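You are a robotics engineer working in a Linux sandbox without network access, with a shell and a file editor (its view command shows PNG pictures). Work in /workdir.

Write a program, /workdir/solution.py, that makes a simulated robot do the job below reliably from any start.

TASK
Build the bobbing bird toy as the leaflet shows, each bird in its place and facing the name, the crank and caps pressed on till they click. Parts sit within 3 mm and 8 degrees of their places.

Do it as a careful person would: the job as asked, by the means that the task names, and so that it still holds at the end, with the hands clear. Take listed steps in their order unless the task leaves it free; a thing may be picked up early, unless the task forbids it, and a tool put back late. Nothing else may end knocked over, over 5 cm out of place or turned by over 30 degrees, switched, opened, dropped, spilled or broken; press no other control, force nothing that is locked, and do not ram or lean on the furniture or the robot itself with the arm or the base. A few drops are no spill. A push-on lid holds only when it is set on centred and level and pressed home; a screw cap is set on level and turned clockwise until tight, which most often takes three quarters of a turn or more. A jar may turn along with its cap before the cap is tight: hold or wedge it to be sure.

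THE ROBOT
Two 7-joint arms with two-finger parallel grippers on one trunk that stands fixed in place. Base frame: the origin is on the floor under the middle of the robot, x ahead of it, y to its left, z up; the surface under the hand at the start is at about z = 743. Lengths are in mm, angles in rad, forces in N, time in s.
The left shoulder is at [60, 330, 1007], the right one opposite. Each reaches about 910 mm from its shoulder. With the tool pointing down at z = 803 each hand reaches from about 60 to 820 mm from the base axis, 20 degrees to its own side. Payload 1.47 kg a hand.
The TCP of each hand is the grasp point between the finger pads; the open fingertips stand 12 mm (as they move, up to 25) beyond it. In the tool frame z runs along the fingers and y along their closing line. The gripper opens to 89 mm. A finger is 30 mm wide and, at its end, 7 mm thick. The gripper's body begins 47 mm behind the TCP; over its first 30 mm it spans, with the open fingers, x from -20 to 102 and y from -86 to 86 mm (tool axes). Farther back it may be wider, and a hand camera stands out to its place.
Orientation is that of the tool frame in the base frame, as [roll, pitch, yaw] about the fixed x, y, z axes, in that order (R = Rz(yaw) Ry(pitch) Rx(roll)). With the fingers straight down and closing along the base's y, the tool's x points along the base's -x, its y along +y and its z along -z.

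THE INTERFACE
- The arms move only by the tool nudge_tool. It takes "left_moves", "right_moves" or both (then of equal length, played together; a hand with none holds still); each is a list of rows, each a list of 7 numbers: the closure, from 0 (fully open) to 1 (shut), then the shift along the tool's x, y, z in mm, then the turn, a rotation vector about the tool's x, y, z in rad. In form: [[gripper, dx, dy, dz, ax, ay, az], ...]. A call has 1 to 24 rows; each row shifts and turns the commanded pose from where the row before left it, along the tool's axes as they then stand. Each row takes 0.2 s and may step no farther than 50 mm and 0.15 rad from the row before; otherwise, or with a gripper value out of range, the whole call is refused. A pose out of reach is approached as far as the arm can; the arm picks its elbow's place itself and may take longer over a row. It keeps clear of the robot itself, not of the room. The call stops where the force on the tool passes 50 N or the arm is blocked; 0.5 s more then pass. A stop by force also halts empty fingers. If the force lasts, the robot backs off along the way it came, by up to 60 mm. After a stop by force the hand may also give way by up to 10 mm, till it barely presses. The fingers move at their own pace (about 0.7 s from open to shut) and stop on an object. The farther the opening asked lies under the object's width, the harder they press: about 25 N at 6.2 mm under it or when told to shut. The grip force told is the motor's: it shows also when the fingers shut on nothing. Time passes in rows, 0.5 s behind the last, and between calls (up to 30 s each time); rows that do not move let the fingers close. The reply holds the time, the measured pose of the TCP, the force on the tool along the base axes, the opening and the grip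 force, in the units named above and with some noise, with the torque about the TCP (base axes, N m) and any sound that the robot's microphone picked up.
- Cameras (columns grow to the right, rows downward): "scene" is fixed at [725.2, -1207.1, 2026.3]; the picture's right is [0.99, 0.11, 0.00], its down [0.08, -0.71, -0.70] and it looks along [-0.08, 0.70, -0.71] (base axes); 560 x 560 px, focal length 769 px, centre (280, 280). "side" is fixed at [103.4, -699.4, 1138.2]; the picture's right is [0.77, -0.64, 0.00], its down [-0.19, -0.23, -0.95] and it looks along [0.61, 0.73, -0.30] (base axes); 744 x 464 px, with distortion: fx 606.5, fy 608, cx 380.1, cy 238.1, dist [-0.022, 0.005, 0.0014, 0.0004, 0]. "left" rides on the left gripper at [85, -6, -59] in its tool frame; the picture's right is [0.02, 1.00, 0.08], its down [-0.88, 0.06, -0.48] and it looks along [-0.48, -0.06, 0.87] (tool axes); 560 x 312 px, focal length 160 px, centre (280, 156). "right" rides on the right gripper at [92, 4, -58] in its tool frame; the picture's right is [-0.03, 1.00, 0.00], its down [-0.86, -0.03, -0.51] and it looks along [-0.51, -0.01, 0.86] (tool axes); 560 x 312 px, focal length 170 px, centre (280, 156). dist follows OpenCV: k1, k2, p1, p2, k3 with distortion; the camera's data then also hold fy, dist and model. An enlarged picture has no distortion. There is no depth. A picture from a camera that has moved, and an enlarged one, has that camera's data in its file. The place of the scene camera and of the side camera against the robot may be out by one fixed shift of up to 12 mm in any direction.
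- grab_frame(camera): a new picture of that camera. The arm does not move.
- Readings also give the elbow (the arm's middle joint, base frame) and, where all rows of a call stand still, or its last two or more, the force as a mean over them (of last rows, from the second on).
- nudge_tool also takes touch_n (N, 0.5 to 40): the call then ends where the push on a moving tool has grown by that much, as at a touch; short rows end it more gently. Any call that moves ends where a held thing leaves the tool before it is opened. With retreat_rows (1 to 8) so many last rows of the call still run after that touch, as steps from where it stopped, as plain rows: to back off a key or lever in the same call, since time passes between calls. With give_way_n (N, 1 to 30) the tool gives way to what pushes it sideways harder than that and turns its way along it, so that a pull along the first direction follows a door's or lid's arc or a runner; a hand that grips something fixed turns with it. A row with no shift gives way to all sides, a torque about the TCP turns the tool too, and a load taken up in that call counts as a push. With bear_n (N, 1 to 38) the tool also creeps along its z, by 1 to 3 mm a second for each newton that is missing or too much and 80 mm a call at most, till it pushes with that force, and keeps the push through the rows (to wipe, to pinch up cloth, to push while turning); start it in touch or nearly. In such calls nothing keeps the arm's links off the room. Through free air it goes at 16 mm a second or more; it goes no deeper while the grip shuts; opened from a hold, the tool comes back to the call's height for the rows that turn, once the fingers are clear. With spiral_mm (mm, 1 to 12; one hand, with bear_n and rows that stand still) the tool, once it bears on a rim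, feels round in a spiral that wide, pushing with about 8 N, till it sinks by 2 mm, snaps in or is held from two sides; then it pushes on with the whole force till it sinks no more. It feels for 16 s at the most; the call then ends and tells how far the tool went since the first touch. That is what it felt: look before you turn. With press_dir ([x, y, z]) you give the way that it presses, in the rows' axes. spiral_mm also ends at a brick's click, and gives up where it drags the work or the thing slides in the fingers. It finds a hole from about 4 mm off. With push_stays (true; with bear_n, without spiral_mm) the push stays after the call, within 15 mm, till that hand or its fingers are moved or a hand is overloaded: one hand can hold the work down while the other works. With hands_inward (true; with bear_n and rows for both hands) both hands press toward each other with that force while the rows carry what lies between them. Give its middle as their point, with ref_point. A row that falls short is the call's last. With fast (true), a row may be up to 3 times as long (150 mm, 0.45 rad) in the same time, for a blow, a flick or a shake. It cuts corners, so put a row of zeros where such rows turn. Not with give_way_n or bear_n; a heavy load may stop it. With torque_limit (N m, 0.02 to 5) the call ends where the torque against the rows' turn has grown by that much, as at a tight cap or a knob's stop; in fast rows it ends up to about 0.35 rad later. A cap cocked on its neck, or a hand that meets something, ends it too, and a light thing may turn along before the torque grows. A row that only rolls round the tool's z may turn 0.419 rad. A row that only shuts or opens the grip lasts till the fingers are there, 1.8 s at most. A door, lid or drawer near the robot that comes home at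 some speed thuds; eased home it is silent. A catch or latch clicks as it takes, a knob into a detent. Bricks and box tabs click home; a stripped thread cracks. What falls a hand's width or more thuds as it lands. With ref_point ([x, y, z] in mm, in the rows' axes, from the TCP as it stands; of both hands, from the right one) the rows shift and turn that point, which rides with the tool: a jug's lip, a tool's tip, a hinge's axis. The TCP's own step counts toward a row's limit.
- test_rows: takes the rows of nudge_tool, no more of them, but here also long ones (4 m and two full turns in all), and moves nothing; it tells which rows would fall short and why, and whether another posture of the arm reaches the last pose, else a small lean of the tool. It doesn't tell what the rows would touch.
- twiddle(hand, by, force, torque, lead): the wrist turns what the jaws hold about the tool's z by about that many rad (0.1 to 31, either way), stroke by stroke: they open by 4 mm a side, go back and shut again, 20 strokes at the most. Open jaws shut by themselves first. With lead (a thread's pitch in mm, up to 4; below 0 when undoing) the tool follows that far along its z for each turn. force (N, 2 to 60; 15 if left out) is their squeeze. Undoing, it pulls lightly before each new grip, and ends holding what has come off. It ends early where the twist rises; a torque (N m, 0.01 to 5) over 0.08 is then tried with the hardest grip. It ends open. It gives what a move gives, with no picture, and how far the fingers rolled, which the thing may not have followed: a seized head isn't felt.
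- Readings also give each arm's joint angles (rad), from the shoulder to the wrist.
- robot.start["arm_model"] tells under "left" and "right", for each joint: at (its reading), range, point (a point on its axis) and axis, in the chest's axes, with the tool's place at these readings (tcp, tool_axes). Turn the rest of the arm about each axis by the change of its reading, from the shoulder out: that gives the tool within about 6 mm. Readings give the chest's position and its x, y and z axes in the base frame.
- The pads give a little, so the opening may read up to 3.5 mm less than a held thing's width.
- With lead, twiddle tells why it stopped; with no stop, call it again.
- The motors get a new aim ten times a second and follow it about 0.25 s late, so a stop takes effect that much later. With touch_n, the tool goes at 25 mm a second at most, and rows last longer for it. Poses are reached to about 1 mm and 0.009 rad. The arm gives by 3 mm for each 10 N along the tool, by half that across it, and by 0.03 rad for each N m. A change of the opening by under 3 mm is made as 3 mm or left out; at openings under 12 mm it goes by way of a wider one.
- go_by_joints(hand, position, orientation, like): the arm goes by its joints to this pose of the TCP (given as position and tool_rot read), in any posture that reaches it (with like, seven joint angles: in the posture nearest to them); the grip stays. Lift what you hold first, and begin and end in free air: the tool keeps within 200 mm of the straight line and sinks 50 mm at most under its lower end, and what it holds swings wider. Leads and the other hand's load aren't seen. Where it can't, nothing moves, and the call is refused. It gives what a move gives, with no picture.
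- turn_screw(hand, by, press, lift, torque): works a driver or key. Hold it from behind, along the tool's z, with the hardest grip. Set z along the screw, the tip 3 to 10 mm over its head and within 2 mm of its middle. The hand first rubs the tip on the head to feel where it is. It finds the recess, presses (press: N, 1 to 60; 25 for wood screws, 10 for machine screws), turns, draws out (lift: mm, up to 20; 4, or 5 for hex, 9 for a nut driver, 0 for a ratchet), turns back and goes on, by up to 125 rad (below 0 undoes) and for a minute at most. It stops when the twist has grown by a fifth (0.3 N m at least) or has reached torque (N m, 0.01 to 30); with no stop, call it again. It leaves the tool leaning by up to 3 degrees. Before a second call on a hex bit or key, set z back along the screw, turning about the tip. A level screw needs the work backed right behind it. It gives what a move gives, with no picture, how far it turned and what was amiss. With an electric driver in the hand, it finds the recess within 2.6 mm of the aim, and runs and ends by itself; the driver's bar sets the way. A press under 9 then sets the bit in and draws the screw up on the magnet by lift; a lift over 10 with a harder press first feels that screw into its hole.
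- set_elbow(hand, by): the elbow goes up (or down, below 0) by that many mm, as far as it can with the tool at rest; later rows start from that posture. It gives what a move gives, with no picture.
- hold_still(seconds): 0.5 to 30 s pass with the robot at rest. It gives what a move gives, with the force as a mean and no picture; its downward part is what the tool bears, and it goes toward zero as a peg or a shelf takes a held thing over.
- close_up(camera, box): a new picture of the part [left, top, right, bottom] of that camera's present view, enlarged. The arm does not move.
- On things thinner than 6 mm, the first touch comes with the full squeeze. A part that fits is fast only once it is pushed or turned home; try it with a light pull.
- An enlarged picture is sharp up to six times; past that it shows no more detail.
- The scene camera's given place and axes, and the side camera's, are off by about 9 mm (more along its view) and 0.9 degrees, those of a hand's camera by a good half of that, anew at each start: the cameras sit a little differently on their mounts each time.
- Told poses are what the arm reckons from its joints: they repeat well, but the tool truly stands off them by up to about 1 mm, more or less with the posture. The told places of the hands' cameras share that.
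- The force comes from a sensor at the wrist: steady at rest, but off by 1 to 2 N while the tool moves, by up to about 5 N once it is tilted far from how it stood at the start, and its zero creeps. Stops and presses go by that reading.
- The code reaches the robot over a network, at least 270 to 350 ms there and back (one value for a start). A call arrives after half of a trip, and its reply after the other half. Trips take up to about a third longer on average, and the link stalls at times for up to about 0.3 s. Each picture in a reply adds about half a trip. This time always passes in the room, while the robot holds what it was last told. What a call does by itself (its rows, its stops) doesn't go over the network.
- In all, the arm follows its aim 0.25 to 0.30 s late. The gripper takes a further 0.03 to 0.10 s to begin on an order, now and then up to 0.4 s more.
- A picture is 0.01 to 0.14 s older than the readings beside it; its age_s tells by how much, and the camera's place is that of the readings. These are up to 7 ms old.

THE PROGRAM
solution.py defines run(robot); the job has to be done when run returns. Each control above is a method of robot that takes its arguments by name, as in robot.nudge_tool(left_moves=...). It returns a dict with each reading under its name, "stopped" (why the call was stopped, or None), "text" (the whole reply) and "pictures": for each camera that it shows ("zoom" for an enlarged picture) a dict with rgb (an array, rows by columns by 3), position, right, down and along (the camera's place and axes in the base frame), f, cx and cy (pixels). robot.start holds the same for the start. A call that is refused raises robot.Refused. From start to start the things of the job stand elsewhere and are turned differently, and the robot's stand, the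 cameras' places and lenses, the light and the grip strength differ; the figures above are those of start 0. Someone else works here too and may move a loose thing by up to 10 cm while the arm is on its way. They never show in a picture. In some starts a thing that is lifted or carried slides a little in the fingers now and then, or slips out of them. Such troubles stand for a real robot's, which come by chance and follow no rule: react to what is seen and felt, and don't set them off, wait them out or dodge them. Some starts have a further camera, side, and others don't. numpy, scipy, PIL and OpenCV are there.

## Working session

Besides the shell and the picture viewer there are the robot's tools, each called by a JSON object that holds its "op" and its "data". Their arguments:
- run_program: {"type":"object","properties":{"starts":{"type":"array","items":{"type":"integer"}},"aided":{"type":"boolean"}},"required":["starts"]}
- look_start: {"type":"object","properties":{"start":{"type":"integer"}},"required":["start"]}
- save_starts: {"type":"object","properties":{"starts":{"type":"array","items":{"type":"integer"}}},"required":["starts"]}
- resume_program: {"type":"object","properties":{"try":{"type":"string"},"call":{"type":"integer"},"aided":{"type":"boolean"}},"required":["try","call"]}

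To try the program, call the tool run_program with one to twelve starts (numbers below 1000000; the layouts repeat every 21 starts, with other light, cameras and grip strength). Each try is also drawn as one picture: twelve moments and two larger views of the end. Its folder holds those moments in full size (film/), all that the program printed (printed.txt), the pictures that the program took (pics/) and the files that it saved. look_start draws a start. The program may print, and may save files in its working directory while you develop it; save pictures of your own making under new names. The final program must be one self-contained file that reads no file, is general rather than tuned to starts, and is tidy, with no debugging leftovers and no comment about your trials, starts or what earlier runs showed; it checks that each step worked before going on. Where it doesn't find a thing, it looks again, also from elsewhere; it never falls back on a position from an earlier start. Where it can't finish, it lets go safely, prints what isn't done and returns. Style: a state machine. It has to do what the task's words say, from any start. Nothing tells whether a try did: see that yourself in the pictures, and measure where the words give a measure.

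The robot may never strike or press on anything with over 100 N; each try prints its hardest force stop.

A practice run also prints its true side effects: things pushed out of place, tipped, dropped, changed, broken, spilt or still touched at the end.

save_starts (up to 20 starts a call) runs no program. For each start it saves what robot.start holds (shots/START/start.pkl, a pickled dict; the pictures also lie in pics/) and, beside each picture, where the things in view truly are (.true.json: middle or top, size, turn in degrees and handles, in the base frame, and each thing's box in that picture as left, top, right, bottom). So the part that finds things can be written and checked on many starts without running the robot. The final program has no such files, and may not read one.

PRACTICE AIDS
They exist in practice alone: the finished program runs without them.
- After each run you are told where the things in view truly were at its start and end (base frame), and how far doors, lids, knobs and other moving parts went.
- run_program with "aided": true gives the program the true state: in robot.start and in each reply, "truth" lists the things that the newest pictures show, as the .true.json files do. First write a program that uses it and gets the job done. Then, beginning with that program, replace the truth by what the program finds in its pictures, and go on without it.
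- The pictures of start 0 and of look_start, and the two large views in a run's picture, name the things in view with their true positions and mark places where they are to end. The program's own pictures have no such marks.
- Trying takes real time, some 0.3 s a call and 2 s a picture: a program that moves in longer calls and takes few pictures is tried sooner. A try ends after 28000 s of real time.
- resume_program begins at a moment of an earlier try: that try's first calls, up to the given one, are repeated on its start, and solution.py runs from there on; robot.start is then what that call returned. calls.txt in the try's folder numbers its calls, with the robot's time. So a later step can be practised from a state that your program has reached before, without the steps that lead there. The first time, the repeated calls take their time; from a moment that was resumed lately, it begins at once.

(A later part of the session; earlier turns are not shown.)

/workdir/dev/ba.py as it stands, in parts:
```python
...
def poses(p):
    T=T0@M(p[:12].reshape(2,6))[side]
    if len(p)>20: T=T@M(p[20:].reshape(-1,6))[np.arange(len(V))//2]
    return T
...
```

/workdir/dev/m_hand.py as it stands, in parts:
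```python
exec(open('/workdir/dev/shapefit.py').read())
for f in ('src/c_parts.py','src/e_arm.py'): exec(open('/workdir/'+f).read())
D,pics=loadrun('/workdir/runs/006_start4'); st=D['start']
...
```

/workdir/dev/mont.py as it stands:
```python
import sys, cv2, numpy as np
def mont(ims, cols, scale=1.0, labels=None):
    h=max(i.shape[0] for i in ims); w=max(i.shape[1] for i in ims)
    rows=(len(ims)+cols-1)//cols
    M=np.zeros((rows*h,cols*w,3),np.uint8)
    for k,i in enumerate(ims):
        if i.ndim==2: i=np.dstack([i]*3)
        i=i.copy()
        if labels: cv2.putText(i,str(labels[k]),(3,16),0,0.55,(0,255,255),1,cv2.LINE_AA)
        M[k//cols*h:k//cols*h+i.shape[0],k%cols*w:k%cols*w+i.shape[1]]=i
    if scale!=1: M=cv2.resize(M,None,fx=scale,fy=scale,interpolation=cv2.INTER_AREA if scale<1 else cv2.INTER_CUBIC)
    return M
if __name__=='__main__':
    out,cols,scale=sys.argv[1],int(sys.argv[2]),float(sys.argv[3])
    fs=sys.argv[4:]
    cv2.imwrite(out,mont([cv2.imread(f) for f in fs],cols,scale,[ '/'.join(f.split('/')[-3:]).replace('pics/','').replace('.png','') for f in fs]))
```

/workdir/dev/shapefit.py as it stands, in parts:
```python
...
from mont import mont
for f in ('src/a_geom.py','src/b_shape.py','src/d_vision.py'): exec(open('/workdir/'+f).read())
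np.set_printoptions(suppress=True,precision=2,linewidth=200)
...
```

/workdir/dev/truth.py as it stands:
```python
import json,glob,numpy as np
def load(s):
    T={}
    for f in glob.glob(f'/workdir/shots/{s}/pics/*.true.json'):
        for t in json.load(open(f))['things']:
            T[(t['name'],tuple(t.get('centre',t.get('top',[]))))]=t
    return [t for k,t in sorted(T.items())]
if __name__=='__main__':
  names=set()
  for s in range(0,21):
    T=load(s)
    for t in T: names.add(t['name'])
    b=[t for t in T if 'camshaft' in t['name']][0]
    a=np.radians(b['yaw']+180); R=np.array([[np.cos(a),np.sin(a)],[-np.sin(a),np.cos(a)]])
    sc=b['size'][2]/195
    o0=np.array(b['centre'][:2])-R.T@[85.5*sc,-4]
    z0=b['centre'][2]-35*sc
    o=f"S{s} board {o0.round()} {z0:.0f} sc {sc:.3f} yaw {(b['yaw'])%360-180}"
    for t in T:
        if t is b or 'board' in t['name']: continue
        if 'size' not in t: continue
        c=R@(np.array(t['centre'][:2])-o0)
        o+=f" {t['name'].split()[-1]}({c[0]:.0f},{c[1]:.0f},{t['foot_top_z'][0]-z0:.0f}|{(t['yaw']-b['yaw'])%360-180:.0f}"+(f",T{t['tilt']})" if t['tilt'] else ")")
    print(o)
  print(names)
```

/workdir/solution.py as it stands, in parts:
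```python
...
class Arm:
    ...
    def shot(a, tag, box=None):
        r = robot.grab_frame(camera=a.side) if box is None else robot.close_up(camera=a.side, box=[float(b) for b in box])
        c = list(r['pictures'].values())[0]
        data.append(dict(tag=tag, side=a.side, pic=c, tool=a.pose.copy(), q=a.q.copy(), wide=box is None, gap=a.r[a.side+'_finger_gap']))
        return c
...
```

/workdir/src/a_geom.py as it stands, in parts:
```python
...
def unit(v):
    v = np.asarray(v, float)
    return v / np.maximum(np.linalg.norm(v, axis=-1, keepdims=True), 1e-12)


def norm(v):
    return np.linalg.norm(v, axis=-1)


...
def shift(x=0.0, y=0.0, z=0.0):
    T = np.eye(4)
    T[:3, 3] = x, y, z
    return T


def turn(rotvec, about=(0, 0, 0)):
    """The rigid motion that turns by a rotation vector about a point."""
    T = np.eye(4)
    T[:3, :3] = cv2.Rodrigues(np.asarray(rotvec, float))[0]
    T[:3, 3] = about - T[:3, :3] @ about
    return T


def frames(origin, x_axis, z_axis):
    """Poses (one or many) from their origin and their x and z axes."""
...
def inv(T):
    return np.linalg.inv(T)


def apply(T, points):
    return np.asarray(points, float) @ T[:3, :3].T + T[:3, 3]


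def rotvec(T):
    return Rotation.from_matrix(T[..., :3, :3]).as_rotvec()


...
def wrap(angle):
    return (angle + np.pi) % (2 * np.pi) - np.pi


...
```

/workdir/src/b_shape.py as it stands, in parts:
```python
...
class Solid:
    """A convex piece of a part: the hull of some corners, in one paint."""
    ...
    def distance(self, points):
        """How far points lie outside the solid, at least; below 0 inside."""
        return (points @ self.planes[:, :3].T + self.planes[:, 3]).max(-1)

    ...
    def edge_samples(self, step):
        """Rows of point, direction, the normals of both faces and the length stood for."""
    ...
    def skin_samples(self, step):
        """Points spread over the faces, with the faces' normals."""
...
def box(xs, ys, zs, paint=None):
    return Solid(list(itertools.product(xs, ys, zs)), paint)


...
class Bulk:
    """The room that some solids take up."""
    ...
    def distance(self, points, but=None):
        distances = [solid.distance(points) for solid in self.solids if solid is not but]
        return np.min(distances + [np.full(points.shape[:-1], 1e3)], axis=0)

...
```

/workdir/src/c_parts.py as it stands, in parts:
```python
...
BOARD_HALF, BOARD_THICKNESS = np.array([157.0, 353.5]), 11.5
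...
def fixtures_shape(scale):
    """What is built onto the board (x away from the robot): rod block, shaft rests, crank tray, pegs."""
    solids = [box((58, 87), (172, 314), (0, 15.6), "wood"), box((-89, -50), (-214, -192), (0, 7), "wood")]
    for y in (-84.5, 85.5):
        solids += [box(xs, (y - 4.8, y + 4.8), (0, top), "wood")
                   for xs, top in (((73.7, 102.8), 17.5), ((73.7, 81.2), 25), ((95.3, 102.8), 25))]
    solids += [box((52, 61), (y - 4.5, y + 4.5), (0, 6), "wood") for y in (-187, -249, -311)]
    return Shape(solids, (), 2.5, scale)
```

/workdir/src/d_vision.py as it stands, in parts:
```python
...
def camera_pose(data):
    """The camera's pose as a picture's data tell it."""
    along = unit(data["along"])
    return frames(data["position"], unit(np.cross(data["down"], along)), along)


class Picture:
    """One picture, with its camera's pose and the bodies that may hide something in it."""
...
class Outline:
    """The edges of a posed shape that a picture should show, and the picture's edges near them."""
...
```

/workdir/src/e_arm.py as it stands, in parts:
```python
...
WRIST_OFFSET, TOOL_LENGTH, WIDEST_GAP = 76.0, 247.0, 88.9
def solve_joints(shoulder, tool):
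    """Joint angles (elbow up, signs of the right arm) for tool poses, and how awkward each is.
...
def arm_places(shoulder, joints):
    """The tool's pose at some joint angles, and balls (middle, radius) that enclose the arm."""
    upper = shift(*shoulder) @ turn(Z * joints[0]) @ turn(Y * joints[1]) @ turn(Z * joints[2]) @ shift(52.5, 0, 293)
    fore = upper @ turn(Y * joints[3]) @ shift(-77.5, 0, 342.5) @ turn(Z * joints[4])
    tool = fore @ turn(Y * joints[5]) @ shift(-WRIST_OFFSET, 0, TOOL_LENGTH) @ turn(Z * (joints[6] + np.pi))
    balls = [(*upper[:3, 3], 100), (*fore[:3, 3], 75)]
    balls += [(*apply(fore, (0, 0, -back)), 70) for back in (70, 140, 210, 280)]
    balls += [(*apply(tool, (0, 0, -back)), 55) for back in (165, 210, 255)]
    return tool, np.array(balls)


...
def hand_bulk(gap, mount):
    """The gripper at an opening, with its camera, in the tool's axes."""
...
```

```bash
cd /workdir && rm -rf runs/003_start3 runs/004_start3 && python - <<'E'
s=open('src/e_arm.py').read()
s=s.replace('''    balls += [(*apply(tool, (0, 0, -back)), 55) for back in (165, 210, 255)]
''','''    balls += [(*apply(tool, (0, 0, -back)), 55) for back in (120, 165, 210, 255)]
    balls += [(*apply(tool, middle), 45) for middle in ((0, 0, -5), (0, 50, -60), (0, -50, -60), (85, 0, -75))]
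''')
s+='''

class Trouble(Exception):
    """A step did not go as it should."""


class Arm:
    """One arm, with its gripper and its camera."""

    def __init__(self, robot, side):
        start = robot.start
        self.robot, self.side, self.sign = robot, side, 1 if side == "left" else -1
        self.mirror = np.array([-self.sign, 1] * 3 + [-self.sign])
        self.shoulder = np.add(start["chest position"], start["arm_model"][side]["point"][0])
        self.lens = Picture(start["pictures"][side], camera_pose(start["pictures"][side]))
        self.note(start)
        self.closure, self.load = 0.0, None
        self.told_mount = inv(self.pose) @ self.lens.pose
        self.set_mount(self.told_mount)

    def set_mount(self, mount):
        self.mount, self.hands = mount, {}

    def hand(self, gap):
        """The gripper's bulk at an opening, and points all over it."""
        gap = int(np.clip(round(gap), 0, WIDEST_GAP))
        if gap not in self.hands:
            bulk = hand_bulk(gap, self.mount)
            points = [solid.corners for solid in bulk.solids]
            points += [np.array(solid.edge_samples(8))[:, :3] for solid in bulk.solids]
            points += [solid.skin_samples(14)[0] for solid in bulk.solids]
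            points = np.vstack(points)
            self.hands[gap] = bulk, points[bulk.distance(points) > -0.5]
        return self.hands[gap]

    def note(self, reply):
        self.pose = shift(*reply[self.side + "_position"])
        self.pose[:3, :3] = Rotation.from_euler("xyz", reply[self.side + "_tool_rot"]).as_matrix()
        self.joints = np.array(reply[self.side + "_joint angles"]) * self.mirror
        self.force, self.gap = np.array(reply[self.side + "_ft_force"]), reply[self.side + "_finger_gap"]
        self.stopped, self.text = reply["stopped"], reply["text"]

    def strain(self, poses):
        return solve_joints(self.shoulder, poses)[1]

    def raised(self, pose, level):
        """A pose lifted to at least some height, and drawn toward the shoulder if it is then too far."""
        pose = shift(0, 0, max(level - pose[2, 3], 0)) @ pose
        inward = unit((self.shoulder - pose[:3, 3]) * [1, 1, 0])
        choices = np.array([shift(*inward * step) @ pose for step in range(0, 150, 5)])
        return choices[np.argmin(np.maximum(self.strain(choices), 1))]

    def play(self, rows, **options):
        rows = [[self.closure, *map(float, row)] for row in rows]
        self.note(self.robot.nudge_tool(**{self.side + "_moves": rows}, **options))

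    def glide(self, *goals, pace=30.0, **options):
        """Moves in straight lines through some poses, by so many mm a row."""
        rows = []
        for pose, goal in zip((self.pose,) + goals, goals):
            change = inv(pose) @ goal
            way, spin = change[:3, 3], rotvec(change)
            count = int(max(norm(way) / pace, norm(spin) / 0.1)) + 1
            rows += [[*(way @ turn(spin * k / count)[:3, :3] / count), *(spin / count)] for k in range(count)]
        for first in range(0, len(rows), 24):
            self.play(rows[first:first + 24], **options)
            if self.stopped:
                break

    def swing_to(self, goal):
        joints = solve_joints(self.shoulder, goal)[0] * self.mirror
        angles = Rotation.from_matrix(goal[:3, :3]).as_euler("xyz")
        self.note(self.robot.go_by_joints(hand=self.side, position=goal[:3, 3].tolist(),
                                          orientation=angles.tolist(), like=joints.tolist()))

    def set_gap(self, gap):
        self.closure = float(np.clip(1 - gap / WIDEST_GAP, 0, 1))
        self.play(np.zeros((2, 6)))

    def look(self, points, detail=0.0):
        """A picture of the part of the view that holds some points, with at least so many pixels a mm."""
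        lens, camera = self.lens, self.pose @ self.mount
        local = apply(inv(camera), points)
        pixels = lens.centre + 0.5 + lens.f * local[:, :2] / np.maximum(local[:, 2:], 20)
        low, high = np.clip([pixels.min(0), pixels.max(0)], 0, lens.size)
        zoom = np.clip(detail * np.median(local[:, 2]) / lens.f, 1, 6)
        tiles = np.maximum(np.ceil((high - low) * zoom / lens.size - 0.1), 1).astype(int)
        tile = lens.size / np.clip(np.min(tiles * lens.size / np.maximum(high - low, 1)), tiles.max(), 6)
        corner = np.clip((low + high - tiles * tile) / 2, 0, np.maximum(lens.size - tiles * tile, 0))
        shots = []
        for row, column in np.ndindex(tiles[1], tiles[0]):
            left_top = corner + tile * (column, row)
            box_ = np.minimum([left_top, left_top + tile], lens.size).ravel().tolist()
            shots.append(self.robot.close_up(camera=self.side, box=box_)["pictures"]["zoom"])
        rows = [np.hstack([shot["rgb"] for shot in shots[k:k + tiles[0]]]) for k in range(0, len(shots), tiles[0])]
        tool = camera_pose(shots[0]) @ inv(self.told_mount)
        return Picture({**shots[0], "rgb": np.vstack(rows)}, tool @ self.mount, [(self.hand(self.gap)[0], tool)])
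'''
open('src/e_arm.py','w').write(s)
s=open('src/c_parts.py').read()
s=s.replace("(-187, -249, -311)","(-180, -242, -304)")
open('src/c_parts.py','w').write(s)
s=open('src/a_geom.py').read()
s=s.replace('''    return np.asarray(points, float) @ T[:3, :3].T + T[:3, 3]
''','''    """Points moved by a pose, or by each of many poses."""
    origin = T[:3, 3] if T.ndim == 2 else T[..., None, :3, 3]
    return np.asarray(points, float) @ np.swapaxes(T[..., :3, :3], -1, -2) + origin
''')
open('src/a_geom.py','w').write(s)
E
cat > src/f_bench.py <<'E'


# --------------------------------------------------------------------------- the bench


class Terrain:
    """A height map, by the millimetre, of all that a hand has to stay above."""

    ORIGIN, SIZE = np.array([100, -850]), np.array([1000, 1700])

    def __init__(self, heights, bodies):
        self.heights, self.grown = np.float32(heights + np.zeros(self.SIZE, np.float32)), {}
        for bulk, pose in bodies:
            for solid in bulk.solids:
                corners, planes = apply(pose, solid.corners)[:, :2] - self.ORIGIN, solid.planes @ inv(pose)
                low, high = np.clip([corners.min(0), corners.max(0) + 1], 0, self.SIZE).astype(int)
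                x, y = np.ogrid[low[0]:high[0], low[1]:high[1]]
                top, bottom = 1e6, -1e6
                for a, b, c, d in planes:
                    level = -(a * (x + self.ORIGIN[0]) + b * (y + self.ORIGIN[1]) + d) / (c + 1e-9)
                    top, bottom = (np.minimum(top, level), bottom) if c > -1e-9 else (top, np.maximum(bottom, level))
                self.heights[x, y] = np.maximum(self.heights[x, y], np.where(top >= bottom, top, 0))

    def height(self, points, margin=0):
        """The greatest height within a margin (mm) round each point."""
        if margin not in self.grown:
            disc = cv2.getStructuringElement(cv2.MORPH_ELLIPSE, (2 * margin + 1, 2 * margin + 1))
            self.grown[margin] = cv2.dilate(self.heights, disc)
        cells = np.clip((points[..., :2] + (0.5 - self.ORIGIN)).astype(int), 0, self.SIZE - 1)
        return self.grown[margin][cells[..., 0], cells[..., 1]]

    def room(self, points, margin):
        """How far the lowest of some points stays above it."""
        return (points[..., 2] - self.height(points, margin)).min(-1)


def surroundings(scale):
    """The board, and the room left to the leaflet behind it and to whatever stands beside it."""
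    depth, width = BOARD_HALF * scale
    leaflet = [(depth + x, y, z) for y in (-260, 290) for x, z in ((10, -20), (10, 15), (130, 275), (300, 275))]
    return Bulk([box((-depth, depth), (-width, width), (-20, 0)), Solid(leaflet),
                 box((-200, 35), (-560, -width + 5), (-20, 65)), box((-250, 400), (-900, -530), (-20, 300)),
                 box((-900, 400), (555, 1000), (-20, 1500)), box((depth + 170, 600), (-900, 900), (-20, 1500))])


def ball_points(centre, radius):
    return centre + radius * unit([p for p in itertools.product((-1, 0, 1), repeat=3) if any(p)])


class Bench:
    """Both arms and what is known of the things before them; moves the hands about safely."""

    def __init__(self, robot):
        self.arms = [Arm(robot, "left"), Arm(robot, "right")]
        self.chance = np.random.default_rng(0)
        self.parts = []

    def set_board(self, pose, scale):
        self.board, self.scale, self.fixtures = pose, scale, fixtures_shape(scale)
        self.floor = Terrain(pose[2, 3] - BOARD_THICKNESS, [(Bulk(surroundings(scale).solids[:1]), pose)])
        self.ground = Terrain(self.floor.heights, [(surroundings(scale), pose), (self.fixtures, pose)])

    def other(self, arm):
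        return self.arms[1 - self.arms.index(arm)]

    def bodies(self, but=()):
        """The shapes and poses of the parts that lie or sit somewhere."""
        but = [*but, *(arm.load for arm in self.arms)]
        return [(part.shape, part.pose) for part in self.parts if part.pose is not None and part not in but]

    def terrain(self, but=()):
        return Terrain(self.ground.heights, self.bodies(but))

    def elbow_room(self, arm, joints, other_joints):
        """The least distance between the two arms."""
        mine, theirs = arm_places(arm.shoulder, joints)[1], arm_places(self.other(arm).shoulder, other_joints)[1]
        return np.min(norm(mine[:, None, :3] - theirs[:, :3]) - mine[:, 3:] - theirs[:, 3])

    def travel(self, arm, goal):
        """Takes a hand to a pose: up as far as needed, across by the joints, and down."""
        terrain, other, points = self.terrain(), self.other(arm), arm.hand(arm.gap)[1]
        if arm.load:
            points = np.vstack([points, apply(arm.load.in_hand, arm.load.shape.skin)])
        for level in np.arange(min(arm.pose[2, 3], goal[2, 3]), self.board[2, 3] + 480, 20):
            start, end = arm.raised(arm.pose, level), arm.raised(goal, level)
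            now, first, last = solve_joints(arm.shoulder, np.array([arm.pose, start, end]))[0]
            way = np.linspace(arm.joints + wrap(first - now), last, 25)
            tools = np.array([arm_places(arm.shoulder, joints)[0] for joints in way])
            if terrain.room(apply(tools, points), 12).min() > 12:
                break
        else:
            raise Trouble("no free way for the %s hand" % arm.side)
        crowded = min(self.elbow_room(arm, joints, other.joints) for joints in way[::2]) < 10
        if crowded and norm(other.pose[:3, 3] - self.resting_pose(other)[:3, 3]) > 10:
            self.rest(other)
        if start[2, 3] > arm.pose[2, 3] + 1:
            arm.glide(start)
        arm.swing_to(end)
        if not arm.stopped and end[2, 3] > goal[2, 3] + 1:
            arm.glide(goal)
        if arm.stopped:
            raise Trouble("the %s hand was stopped on its way: %s" % (arm.side, arm.stopped))

    def resting_pose(self, arm):
        """Out of the other hand's way, with the camera toward the board."""
        return frames((430, self.board[1, 3] / 2 + 360 * arm.sign, self.board[2, 3] + 290), arm.sign * Y, -Z)

    def rest(self, arm):
        self.travel(arm, self.resting_pose(arm))

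    def viewpoints(self, arm, points, distance, count=1500):
        """Tool poses within reach from which the camera has all the points in view, past the fingers."""
        centre = points.mean(0)
        axis = unit(np.c_[self.chance.uniform(-0.6, 0.6, (count, 2)), -np.ones(count)])
        tools = frames(0.0, unit(np.cross(axis, self.chance.normal(size=(count, 3)))), axis)
        top, bottom = -np.arctan(arm.lens.centre[1] / arm.lens.f), 0.2
        aims = np.c_[self.chance.normal(0, 0.15, count), self.chance.normal((top + bottom) / 2, 0.1, count)]
        aims = apply(arm.mount, distance * unit(np.c_[np.tan(aims), np.ones(count)]))
        tools[:, :3, 3] = centre - np.einsum("nij,nj->ni", tools[:, :3, :3], aims)
        local = apply(inv(tools @ arm.mount), points)
        rise = np.arctan2(local[..., 1], local[..., 2])
        tools = tools[(rise.min(1) > top) & (rise.max(1) < bottom) & (arm.strain(tools) < 0.8)]
        return tools[self.terrain().room(apply(tools, arm.hand(arm.gap)[1][::4]), 12) > 30]
E
mkdir -p /tmp/x && cat > dev/record.py <<'E'


import pickle as _pickle, time as _time, traceback as _tb
class _Rec:
    def __init__(s, robot):
        s._r = robot; s.start = robot.start; s.Refused = robot.Refused; s.log = []; s.f = open('log.txt', 'w'); s.t = 0; s.n = 0
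    def __getattr__(s, name):
        def call(**kw):
            s.n += 1
            try: r = getattr(s._r, name)(**kw)
            except s._r.Refused as e:
                s.log.append((name, kw, str(e))); s.f.write(f'{s.n} {name} REFUSED {e}\n'); raise
            c = dict(r); c['pictures'] = {k: {**v, 'rgb': cv2.imencode('.png', np.asarray(v['rgb'], np.uint8), [cv2.IMWRITE_PNG_COMPRESSION, 1])[1]} for k, v in r.get('pictures', {}).items()}
            s.log.append((name, kw, c))
            if 'left_position' in r:
                s.t = r['time_s']; h = kw.get('hand') or ('left' if 'left_moves' in kw else 'right')
                o = {k: v for k, v in kw.items() if k not in ('hand', 'position', 'orientation', 'like', 'left_moves', 'right_moves', 'press_dir')}
                extra = {k: v for k, v in r.items() if not k.startswith(('left_', 'right_', 'chest', 'time_s', 'text', 'pictures', 'truth')) and v}
                s.f.write(f"  [{s.n}] {s.t:.0f}s {name[:5]} {h[0]} {np.round(r[h+'_position'],1).tolist()} F{np.round(r[h+'_ft_force'],1).tolist()} gap {r[h+'_finger_gap']} {o or ''} {extra or ''}\n"); s.f.flush()
            return r
        return call
_run = run
_REC = None
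def LOG(*a):
    if _REC: _REC.f.write(f'[{_REC.n}] ' + ' '.join(str(np.round(x, 2)) if isinstance(x, (np.ndarray, float)) else str(x) for x in a) + '\n'); _REC.f.flush()
KEEP = {}
def run(robot):
    global _REC
    np.set_printoptions(suppress=True, linewidth=200)
    _REC = _Rec(robot); t0 = _time.time()
    try: _run(_REC)
    except Exception: LOG(_tb.format_exc()); print(_tb.format_exc()[-900:])
    finally:
        print('sim %.0f s, real %.0f s, cpu %.0f s, calls %d' % (_REC.t, _time.time() - t0, _time.process_time(), _REC.n))
        _pickle.dump(dict(start=robot.start, log=_REC.log, keep=KEEP), open('rec.pkl', 'wb'))
E
cat > dev/collect2.py <<'E'


def pack(p): return dict(f=p.f, cx=p.centre[0] + .5, cy=p.centre[1] + .5, rgb=cv2.imencode('.png', np.uint8(p.rgb * 255 + .5))[1], tool=p.screens[0][1])
def run(robot):
    bench = Bench(robot)
    things = list(robot.start['truth'])
    bench.board = shift(640, 0, 750)
    K = KEEP; K['pics'] = []
    for arm in bench.arms:
        arm.swing_to(bench.resting_pose(arm))
    for arm in bench.arms:
        r = robot.grab_frame(camera=arm.side); things += r['truth']
        d = r['pictures'][arm.side]; K['pics'].append(('rest', arm.side, dict(d, rgb=cv2.imencode('.png', d['rgb'])[1], tool=camera_pose(d) @ inv(arm.mount))))
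    get = lambda n: [t for t in things if n in t['name']][0]
    b, s, f = get('project board'), get('camshaft'), get('frame')
    LOG(b, s)
    sc = s['size'][2] / 200
    board = shift(*b.get('centre', b.get('top'))[:2], f['foot_top_z'][0]) @ turn(Z * np.radians((b['yaw'] + 45) % 90 - 45))
    bench.set_board(board, sc)
    F = np.array(f['centre']) - [0, 0, 10]
    class P: shape = Bulk([box((-250, 160), (-350, 370), (0, 105))]); pose = board
    bench.parts = [P]
    for arm in bench.arms:
        pts = ball_points(F, 120)
        V = bench.viewpoints(arm, pts, 290, 4000)
        feat = np.c_[2 * V[:, :3, 2], V[:, :3, 0]]
        chosen = [int(np.argmax(norm(feat - feat.mean(0))))]
        while len(chosen) < 6: chosen.append(int(np.argmax(norm(feat[:, None] - feat[chosen]).min(1))))
        V = V[chosen]; V = V[np.argsort(solve_joints(arm.shoulder, V)[0][:, 6] * arm.sign)]
        LOG(len(feat), V[:, :3, 2])
        for T in V:
            bench.travel(arm, T)
            K['pics'].append(('frame', arm.side, pack(arm.look(pts))))
        pts = apply(board, [(x, arm.sign * y, 0) for x in (-200, 170) for y in (0, 385)])
        V = bench.viewpoints(arm, ball_points(pts.mean(0), 185), 400, 6000)
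        eyes = (V @ arm.mount)[:, :3, 3]
        ok = eyes[:, 2] - board[2, 3] > 345; V, eyes = V[ok], eyes[ok]
        chosen = [int(np.argmax(norm(eyes - eyes.mean(0))))]
        while len(chosen) < 3: chosen.append(int(np.argmax(norm(eyes[:, None] - eyes[chosen]).min(1))))
        LOG(len(V), eyes[chosen] - pts.mean(0))
        V = V[chosen]; V = V[np.argsort(-solve_joints(arm.shoulder, V)[0][:, 6] * arm.sign)]
        for T in V:
            bench.travel(arm, T)
            K['pics'].append(('survey', arm.side, pack(arm.look(pts, 1.3))))
        pts = apply(board, [(x, y, z) for x, z in ((180, 0), (240, 100)) for y in (-200, 0)])
        V = bench.viewpoints(arm, pts, 300, 4000)
        if len(V) and arm.side == 'right':
            eyes = (V @ arm.mount)[:, :3, 3]
            bench.travel(arm, V[np.argmax(unit(eyes - pts.mean(0)) @ board[:3, :3] @ [-0.8, 0, 0.6])])
            K['pics'].append(('leaflet', arm.side, pack(arm.look(pts, 2))))
        bench.rest(arm)
    K['things'] = things; K['board'] = board; K['mount'] = {a.side: a.mount for a in bench.arms}
E
cat src/a_geom.py src/b_shape.py src/c_parts.py src/d_vision.py src/e_arm.py src/f_bench.py dev/collect2.py dev/record.py > solution.py; python -c "
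import json;print([t for t in json.load(open('shots/1/pics/000_scene.true.json'))['things'] if 'board' in t['name']])"
```

```text
[{'name': 'bobbing bird toy project board', 'centre': [669.0, 144.0, 749.0], 'size': [666.0, 296.0, 35.0], 'yaw': -80.0, 'tilt': 0, 'foot_top_z': [732.0, 767.0], 'box': [114, 181, 457, 553]}]
```

{"op": "run_program", "data": {"starts": [42,43], "aided": true}}

```text
start 42: the program ran to its end; ended at 12 s after 4 calls; force stops 0; side effects: none; picture: runs/007_start42/film.png
truly, at the start (base frame, mm): toy frame middle [616.0, -107.0, 803.0], turned 90.0 degrees; camshaft middle [755.0, -81.0, 778.0], turned 176.0 degrees; guide deck middle [535.0, 124.0, 763.0], turned -136.0 degrees; push rod middle [762.0, 205.0, 783.0], turned 79.0 degrees; whittled bird middle [608.0, -396.0, 778.0], turned 91.0 degrees; push rod middle [734.0, 162.0, 783.0], turned 8.0 degrees; whittled bird middle [730.0, -225.0, 778.0], turned -49.0 degrees; push rod middle [731.0, 120.0, 783.0], turned -117.0 degrees; whittled bird middle [741.0, -288.0, 778.0], turned 88.0 degrees; acorn cap middle [764.0, 287.0, 751.0], turned -1.0 degrees; acorn cap middle [637.0, 88.0, 764.0], turned 161.0 degrees; crank disc middle [586.0, -270.0, 773.0], turned -4.0 degrees
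truly, at the end (base frame, mm): toy frame middle [616.0, -107.0, 803.0], turned 90.0 degrees; camshaft middle [755.0, -81.0, 778.0], turned 176.0 degrees; guide deck middle [535.0, 124.0, 763.0], turned -136.0 degrees; push rod middle [762.0, 205.0, 783.0], turned 79.0 degrees; whittled bird middle [608.0, -396.0, 778.0], turned 91.0 degrees; push rod middle [734.0, 162.0, 783.0], turned 8.0 degrees; whittled bird middle [730.0, -225.0, 778.0], turned -49.0 degrees; push rod middle [731.0, 120.0, 783.0], turned -117.0 degrees; whittled bird middle [741.0, -288.0, 778.0], turned 88.0 degrees; acorn cap middle [764.0, 287.0, 751.0], turned -1.0 degrees; acorn cap middle [637.0, 88.0, 764.0], turned 161.0 degrees; crank disc middle [586.0, -270.0, 773.0], turned -4.0 degrees; duster middle [553.0, -506.0, 762.0], its own corners [[639.0, -515.0, 743.0], [522.0, -568.0, 743.0], [558.0, -458.0, 743.0], [617.0, -497.0, 781.0]], 18% lying open
Traceback (most recent call last):
  File "solution.py", line 850, in run
    try: _run(_REC)
         ~~~~^^^^^^
  File "solution.py", line 782, in run
    b, s, f = get('project board'), get('camshaft'), get('frame')
              ~~~^^^^^^^^^^^^^^^^^
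  File "solution.py", line 781, in <lambda>
    get = lambda n: [t for t in things if n in t['name']][0]
                    ~~~~~~~~~~~~~~~~~~~~~~~~~~~~~~~~~~~~~^^^
IndexError: list index out of range

sim 11 s, real 8 s, cpu 0 s, calls 4

start 43: the program ran to its end; ended at 92 s after 60 calls; force stops 0; side effects: none; picture: runs/007_start43/film.png
truly, at the start (base frame, mm): toy frame middle [652.0, 106.0, 789.0], turned -52.0 degrees; camshaft middle [752.0, 155.0, 765.0], turned -170.0 degrees; guide deck middle [450.0, 310.0, 748.0], turned -142.0 degrees; push rod middle [691.0, 425.0, 770.0], turned 100.0 degrees; whittled bird middle [810.0, 94.0, 766.0], turned 178.0 degrees; push rod middle [678.0, 362.0, 770.0], turned -74.0 degrees; whittled bird middle [828.0, -201.0, 755.0], turned -25.0 degrees; push rod middle [707.0, 305.0, 770.0], turned 8.0 degrees; whittled bird middle [723.0, -173.0, 766.0], turned 137.0 degrees; acorn cap middle [611.0, 499.0, 741.0], turned 136.0 degrees; acorn cap middle [630.0, 254.0, 752.0], turned 149.0 degrees; crank disc middle [638.0, -63.0, 761.0], turned 10.0 degrees; bobbing bird toy project board middle [669.0, 144.0, 749.0], turned -80.0 degrees; duster middle [670.0, -305.0, 751.0], its own corners [[756.0, -293.0, 732.0], [655.0, -372.0, 732.0], [663.0, -257.0, 732.0], [730.0, -281.0, 769.0]], 18% lying open
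truly, at the end (base frame, mm): toy frame middle [652.0, 106.0, 789.0], turned -52.0 degrees; camshaft middle [752.0, 155.0, 765.0], turned -170.0 degrees; guide deck middle [450.0, 310.0, 748.0], turned -142.0 degrees; push rod middle [691.0, 425.0, 770.0], turned 100.0 degrees; whittled bird middle [810.0, 94.0, 766.0], turned 178.0 degrees; push rod middle [678.0, 362.0, 770.0], turned -74.0 degrees; whittled bird middle [828.0, -201.0, 755.0], turned -25.0 degrees; push rod middle [707.0, 305.0, 770.0], turned 8.0 degrees; whittled bird middle [723.0, -173.0, 766.0], turned 137.0 degrees; acorn cap middle [611.0, 499.0, 741.0], turned 136.0 degrees; acorn cap middle [630.0, 254.0, 752.0], turned 149.0 degrees; crank disc middle [638.0, -63.0, 761.0], turned 10.0 degrees; duster middle [670.0, -305.0, 751.0], its own corners [[756.0, -293.0, 732.0], [655.0, -372.0, 732.0], [663.0, -257.0, 732.0], [730.0, -281.0, 769.0]], 18% lying open; yellow lead middle [423.0, -596.0, 735.0]
sim 92 s, real 68 s, cpu 3 s, calls 60
```

```bash
cd /workdir && cat runs/*start42/log.txt | cut -c1-200 | head -70
```

```text
  [1] 6s go_by l [430.2, 360.1, 1040.0] F[-0.1, 0.0, -0.4] gap 88.7  
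  [2] 11s go_by r [429.8, -360.1, 1040.0] F[0.3, 0.2, 0.2] gap 88.7  
[4] Traceback (most recent call last):
  File "solution.py", line 850, in run
    try: _run(_REC)
         ~~~~^^^^^^
  File "solution.py", line 782, in run
    b, s, f = get('project board'), get('camshaft'), get('frame')
              ~~~^^^^^^^^^^^^^^^^^
  File "solution.py", line 781, in <lambda>
    get = lambda n: [t for t in things if n in t['name']][0]
                    ~~~~~~~~~~~~~~~~~~~~~~~~~~~~~~~~~~~~~^^^
IndexError: list index out of range
```

```bash
cd /workdir && cat runs/*start43/log.txt | cut -c1-160 | head -60; cat > dev/env.py <<'E'
import sys,pickle,time,glob,json,os
sys.path.insert(0,'/workdir/dev')
from mont import mont
import truth
for f in sorted(glob.glob('/workdir/src/*.py')): exec(compile(open(f).read(),f,'exec'))
np.set_printoptions(suppress=True,precision=2,linewidth=200)
def LOG(*a): print(*[np.round(x,2) if isinstance(x,(np.ndarray,float)) else x for x in a])
KEEP={}
def dec(d): return dict(d,rgb=cv2.imdecode(d['rgb'],1))
def rec(s): return pickle.load(open(sorted(glob.glob(f'/workdir/runs/*{s}/rec.pkl' if isinstance(s,str) else f'/workdir/runs/*_start{s}/rec.pkl'))[-1],'rb'))
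def bgr(p): return (np.clip(p.rgb[:,:,::-1]**0.8,0,1)*255).astype(np.uint8)
def draw(pic,items,k=2,crop=True,size=None):
    im=cv2.resize(bgr(pic),None,fx=k,fy=k,interpolation=cv2.INTER_CUBIC); allp=[]
    for shape,pose in items:
        o=Outline(pic,shape,pose,[i for i in items if i[1] is not pose]); P=(o.pixels+.5)*k-.5; allp.append(P)
        for p in P: cv2.circle(im,(int(p[0]*16),int(p[1]*16)),12,(255,255,0),-1,cv2.LINE_AA,4)
    P=np.vstack(allp if crop is True or not crop else allp[:crop])
    if crop and len(P):
        a=np.maximum(P.min(0)-25*k,0).astype(int); b=(P.max(0)+25*k).astype(int); im=im[a[1]:b[1],a[0]:b[0]]
    if size:
        f=min(size[0]/im.shape[1],size[1]/im.shape[0]); im=cv2.resize(im,None,fx=f,fy=f,interpolation=cv2.INTER_AREA)
    return im
def euler(T): return np.degrees(Rotation.from_matrix(T[:3,:3]).as_euler('xyz'))
E
python - <<'E'
exec(open('dev/env.py').read())
R=rec(43); P=R['keep']['pics']
ims=[dec(p[2])['rgb'][:,:,::-1] for p in P]
print([(p[0],i.shape[:2],p[2]['f']) for p,i in zip(P,ims)])
ims=[cv2.resize(i,None,fx=min(400/i.shape[1],300/i.shape[0]),fy=min(400/i.shape[1],300/i.shape[0]),interpolation=cv2.INTER_AREA) for i in ims]
cv2.imwrite('v/a.png',mont(ims,5))
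for n,kw,r in R['log']:
    if n=='close_up': z=r['pictures']['zoom']; print(np.round(kw['box'],1),z['f'],z['cx'],z['cy'],dec(z)['rgb'].shape, z['position']) if z['f']>380 else 0
E
```

```text
  [1] 2s go_by l [429.3, 359.8, 1039.6] F[-0.1, 0.2, 0.0] gap 88.7  
  [2] 8s go_by r [430.1, -360.5, 1039.7] F[0.1, 0.1, 0.0] gap 88.7  
[4] {'name': 'bobbing bird toy project board', 'centre': [669.0, 144.0, 749.0], 'size': [666.0, 296.0, 35.0], 'yaw': -80.0, 'tilt': 0, 'foot_top_z': [732.0, 767
[4] 1289 [[ 0.4   0.43 -0.81]
 [ 0.45 -0.41 -0.8 ]
 [-0.2  -0.25 -0.95]
 [ 0.42 -0.42 -0.81]
 [ 0.08  0.46 -0.88]
 [-0.24 -0.5  -0.83]]
  [5] 12s go_by l [539.0, 22.4, 951.4] F[-0.1, 0.6, -0.6] gap 88.7  
  [7] 16s go_by l [566.7, 197.4, 953.8] F[0.0, 0.4, 0.0] gap 88.7  
  [9] 19s go_by l [665.6, 197.1, 976.5] F[0.0, 0.0, 0.1] gap 88.7  
  [11] 23s go_by l [601.0, 233.7, 947.3] F[0.2, 0.2, -0.2] gap 88.7  
  [13] 27s go_by l [602.6, 53.7, 984.1] F[-0.1, 0.3, -0.5] gap 88.7  
  [15] 29s go_by l [652.9, 261.9, 931.0] F[0.2, -0.3, 0.7] gap 88.7  
[16] 660 [[ 109.8   167.02  346.48]
 [-118.47 -162.77  345.64]
 [-173.35   98.84  346.67]]
  [17] 32s go_by l [590.7, 204.8, 1037.4] F[-0.3, 0.4, -0.3] gap 88.7  
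  [22] 38s go_by l [643.7, 448.3, 1047.8] F[-0.1, 0.0, 0.2] gap 88.7  
  [27] 44s go_by l [533.2, 373.5, 1054.1] F[0.0, 0.0, -0.2] gap 88.7  
  [32] 48s go_by l [430.3, 432.6, 1032.9] F[-0.1, -0.2, -0.1] gap 88.7  
[32] 542 [[ 0.45 -0.42 -0.78]
 [ 0.26  0.47 -0.84]
 [ 0.43  0.19 -0.88]
 [ 0.5  -0.22 -0.84]
 [-0.12  0.44 -0.89]
 [ 0.15  0.23 -0.96]]
  [33] 50s go_by r [483.9, 154.8, 909.9] F[1.1, -0.3, -0.8] gap 88.7  
  [35] 53s go_by r [610.1, -1.8, 956.3] F[-0.2, 0.4, 0.2] gap 88.7  
  [37] 56s go_by r [554.3, 63.9, 967.4] F[0.2, 0.9, 0.1] gap 88.7  
  [39] 60s go_by r [538.1, 147.8, 954.7] F[0.5, 0.1, -0.2] gap 88.7  
  [41] 62s go_by r [658.4, 12.2, 968.3] F[-0.1, -0.2, 0.5] gap 88.7  
  [43] 65s go_by r [596.4, 55.8, 972.1] F[-0.2, 0.4, 0.1] gap 88.7  
[44] 114 [[  73.5  -172.97  353.1 ]
 [-140.16  127.69  352.21]
 [-138.7  -111.08  358.36]]
  [45] 68s go_by r [625.0, 23.5, 1047.2] F[0.7, 0.4, -0.2] gap 88.7  
  [50] 73s go_by r [681.8, -188.4, 1031.6] F[-0.3, 0.7, -0.1] gap 88.7  
  [55] 78s go_by r [555.9, -78.6, 1031.2] F[0.4, 0.2, 0.0] gap 88.7  
  [58] 86s go_by r [764.3, 40.3, 958.6] F[0.3, 0.1, 0.2] gap 88.7  
  [60] 92s go_by r [430.2, -287.8, 1033.6] F[0.4, 0.1, 0.1] gap 88.7  
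[('rest', (312, 560), 144.7), ('rest', (312, 560), 165.1), ('frame', (312, 560), 299.6), ('frame', (312, 560), 344.4), ('frame', (312, 560), 319.1), ('frame', (312, 560), 302.6), ('frame', (312, 560), 330.2), ('frame', (312, 560), 324.8), ('survey', (624, 1120), 507.9), ('survey', (624, 1120), 576.4), ('survey', (624, 1120), 542.0), ('frame', (312, 560), 300.7), ('frame', (312, 560), 347.6), ('frame', (312, 560), 316.6), ('frame', (312, 560), 318.7), ('frame', (312, 560), 327.1), ('frame', (312, 560), 337.3), ('survey', (624, 1120), 571.1), ('survey', (624, 1120), 573.2), ('survey', (624, 560), 469.6), ('leaflet', (312, 560), 617.6)]
[ 84.3  12.5 243.8 101.4] 507.9 686.9 503.6 (312, 560, 3) [ 502.1  168.2 1089.1]
[243.8  12.5 403.3 101.4] 507.9 127.2 503.6 (312, 560, 3) [ 502.3  168.2 1089.1]
[ 84.3 101.4 243.8 190.2] 508.1 687.1 191.8 (312, 560, 3) [ 502.3  168.2 1089. ]
[243.8 101.4 403.3 190.2] 508.1 127.1 191.8 (312, 560, 3) [ 502.2  168.2 1089. ]
[164.9   0.  305.5  78.3] 576.4 458.4 621.3 (312, 560, 3) [ 730.   498.5 1090.3]
[305.5   0.  446.2  78.3] 576.0 -101.5 620.9 (312, 560, 3) [ 730.   498.4 1090.4]
[164.9  78.3 305.5 156.7] 575.9 458.3 309.2 (312, 560, 3) [ 730.   498.4 1090.5]
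[305.5  78.3 446.2 156.7] 575.9 -101.4 309.2 (312, 560, 3) [ 730.   498.4 1090.4]
[139.5   0.  289.   83.3] 542.0 526.3 584.3 (312, 560, 3) [ 447.3  430.1 1089.5]
[289.    0.  438.6  83.3] 541.7 -33.7 584.0 (312, 560, 3) [ 447.5  430.2 1089.5]
[139.5  83.3 289.  166.7] 541.4 526.0 272.0 (312, 560, 3) [ 447.5  430.3 1089.5]
[289.   83.3 438.6 166.7] 541.4 -33.5 272.0 (312, 560, 3) [ 447.4  430.2 1089.5]
[101.5   0.  263.4  90.2] 571.1 617.4 539.6 (312, 560, 3) [ 547.2   79.4 1095.5]
[263.4   0.  425.2  90.2] 571.1 57.6 539.6 (312, 560, 3) [ 547.1   79.4 1095.3]
[101.5  90.2 263.4 180.4] 571.1 617.4 227.6 (312, 560, 3) [ 547.1   79.4 1095.3]
[263.4  90.2 425.2 180.4] 571.1 57.6 227.6 (312, 560, 3) [ 547.1   79.4 1095.4]
[ 96.4   0.  257.7  89.8] 573.2 637.4 541.6 (312, 560, 3) [ 760.5 -221.8 1095.6]
[257.7   0.  419.   89.8] 573.2 77.4 541.6 (312, 560, 3) [ 760.6 -221.8 1095.7]
[ 96.4  89.8 257.7 179.7] 573.0 637.3 229.7 (312, 560, 3) [ 760.6 -221.8 1095.7]
[257.7  89.8 419.  179.7] 573.0 77.5 229.7 (312, 560, 3) [ 760.6 -221.8 1095.6]
[179.9   0.  376.7 109.7] 469.6 284.8 443.7 (312, 560, 3) [ 548.9 -159.8 1100.9]
[179.9 109.7 376.7 219.3] 469.8 284.8 131.8 (312, 560, 3) [ 548.9 -159.9 1100.9]
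[203.3  82.5 353.  165.9] 617.6 286.9 275.0 (312, 560, 3) [659.4  22.  971. ]
```

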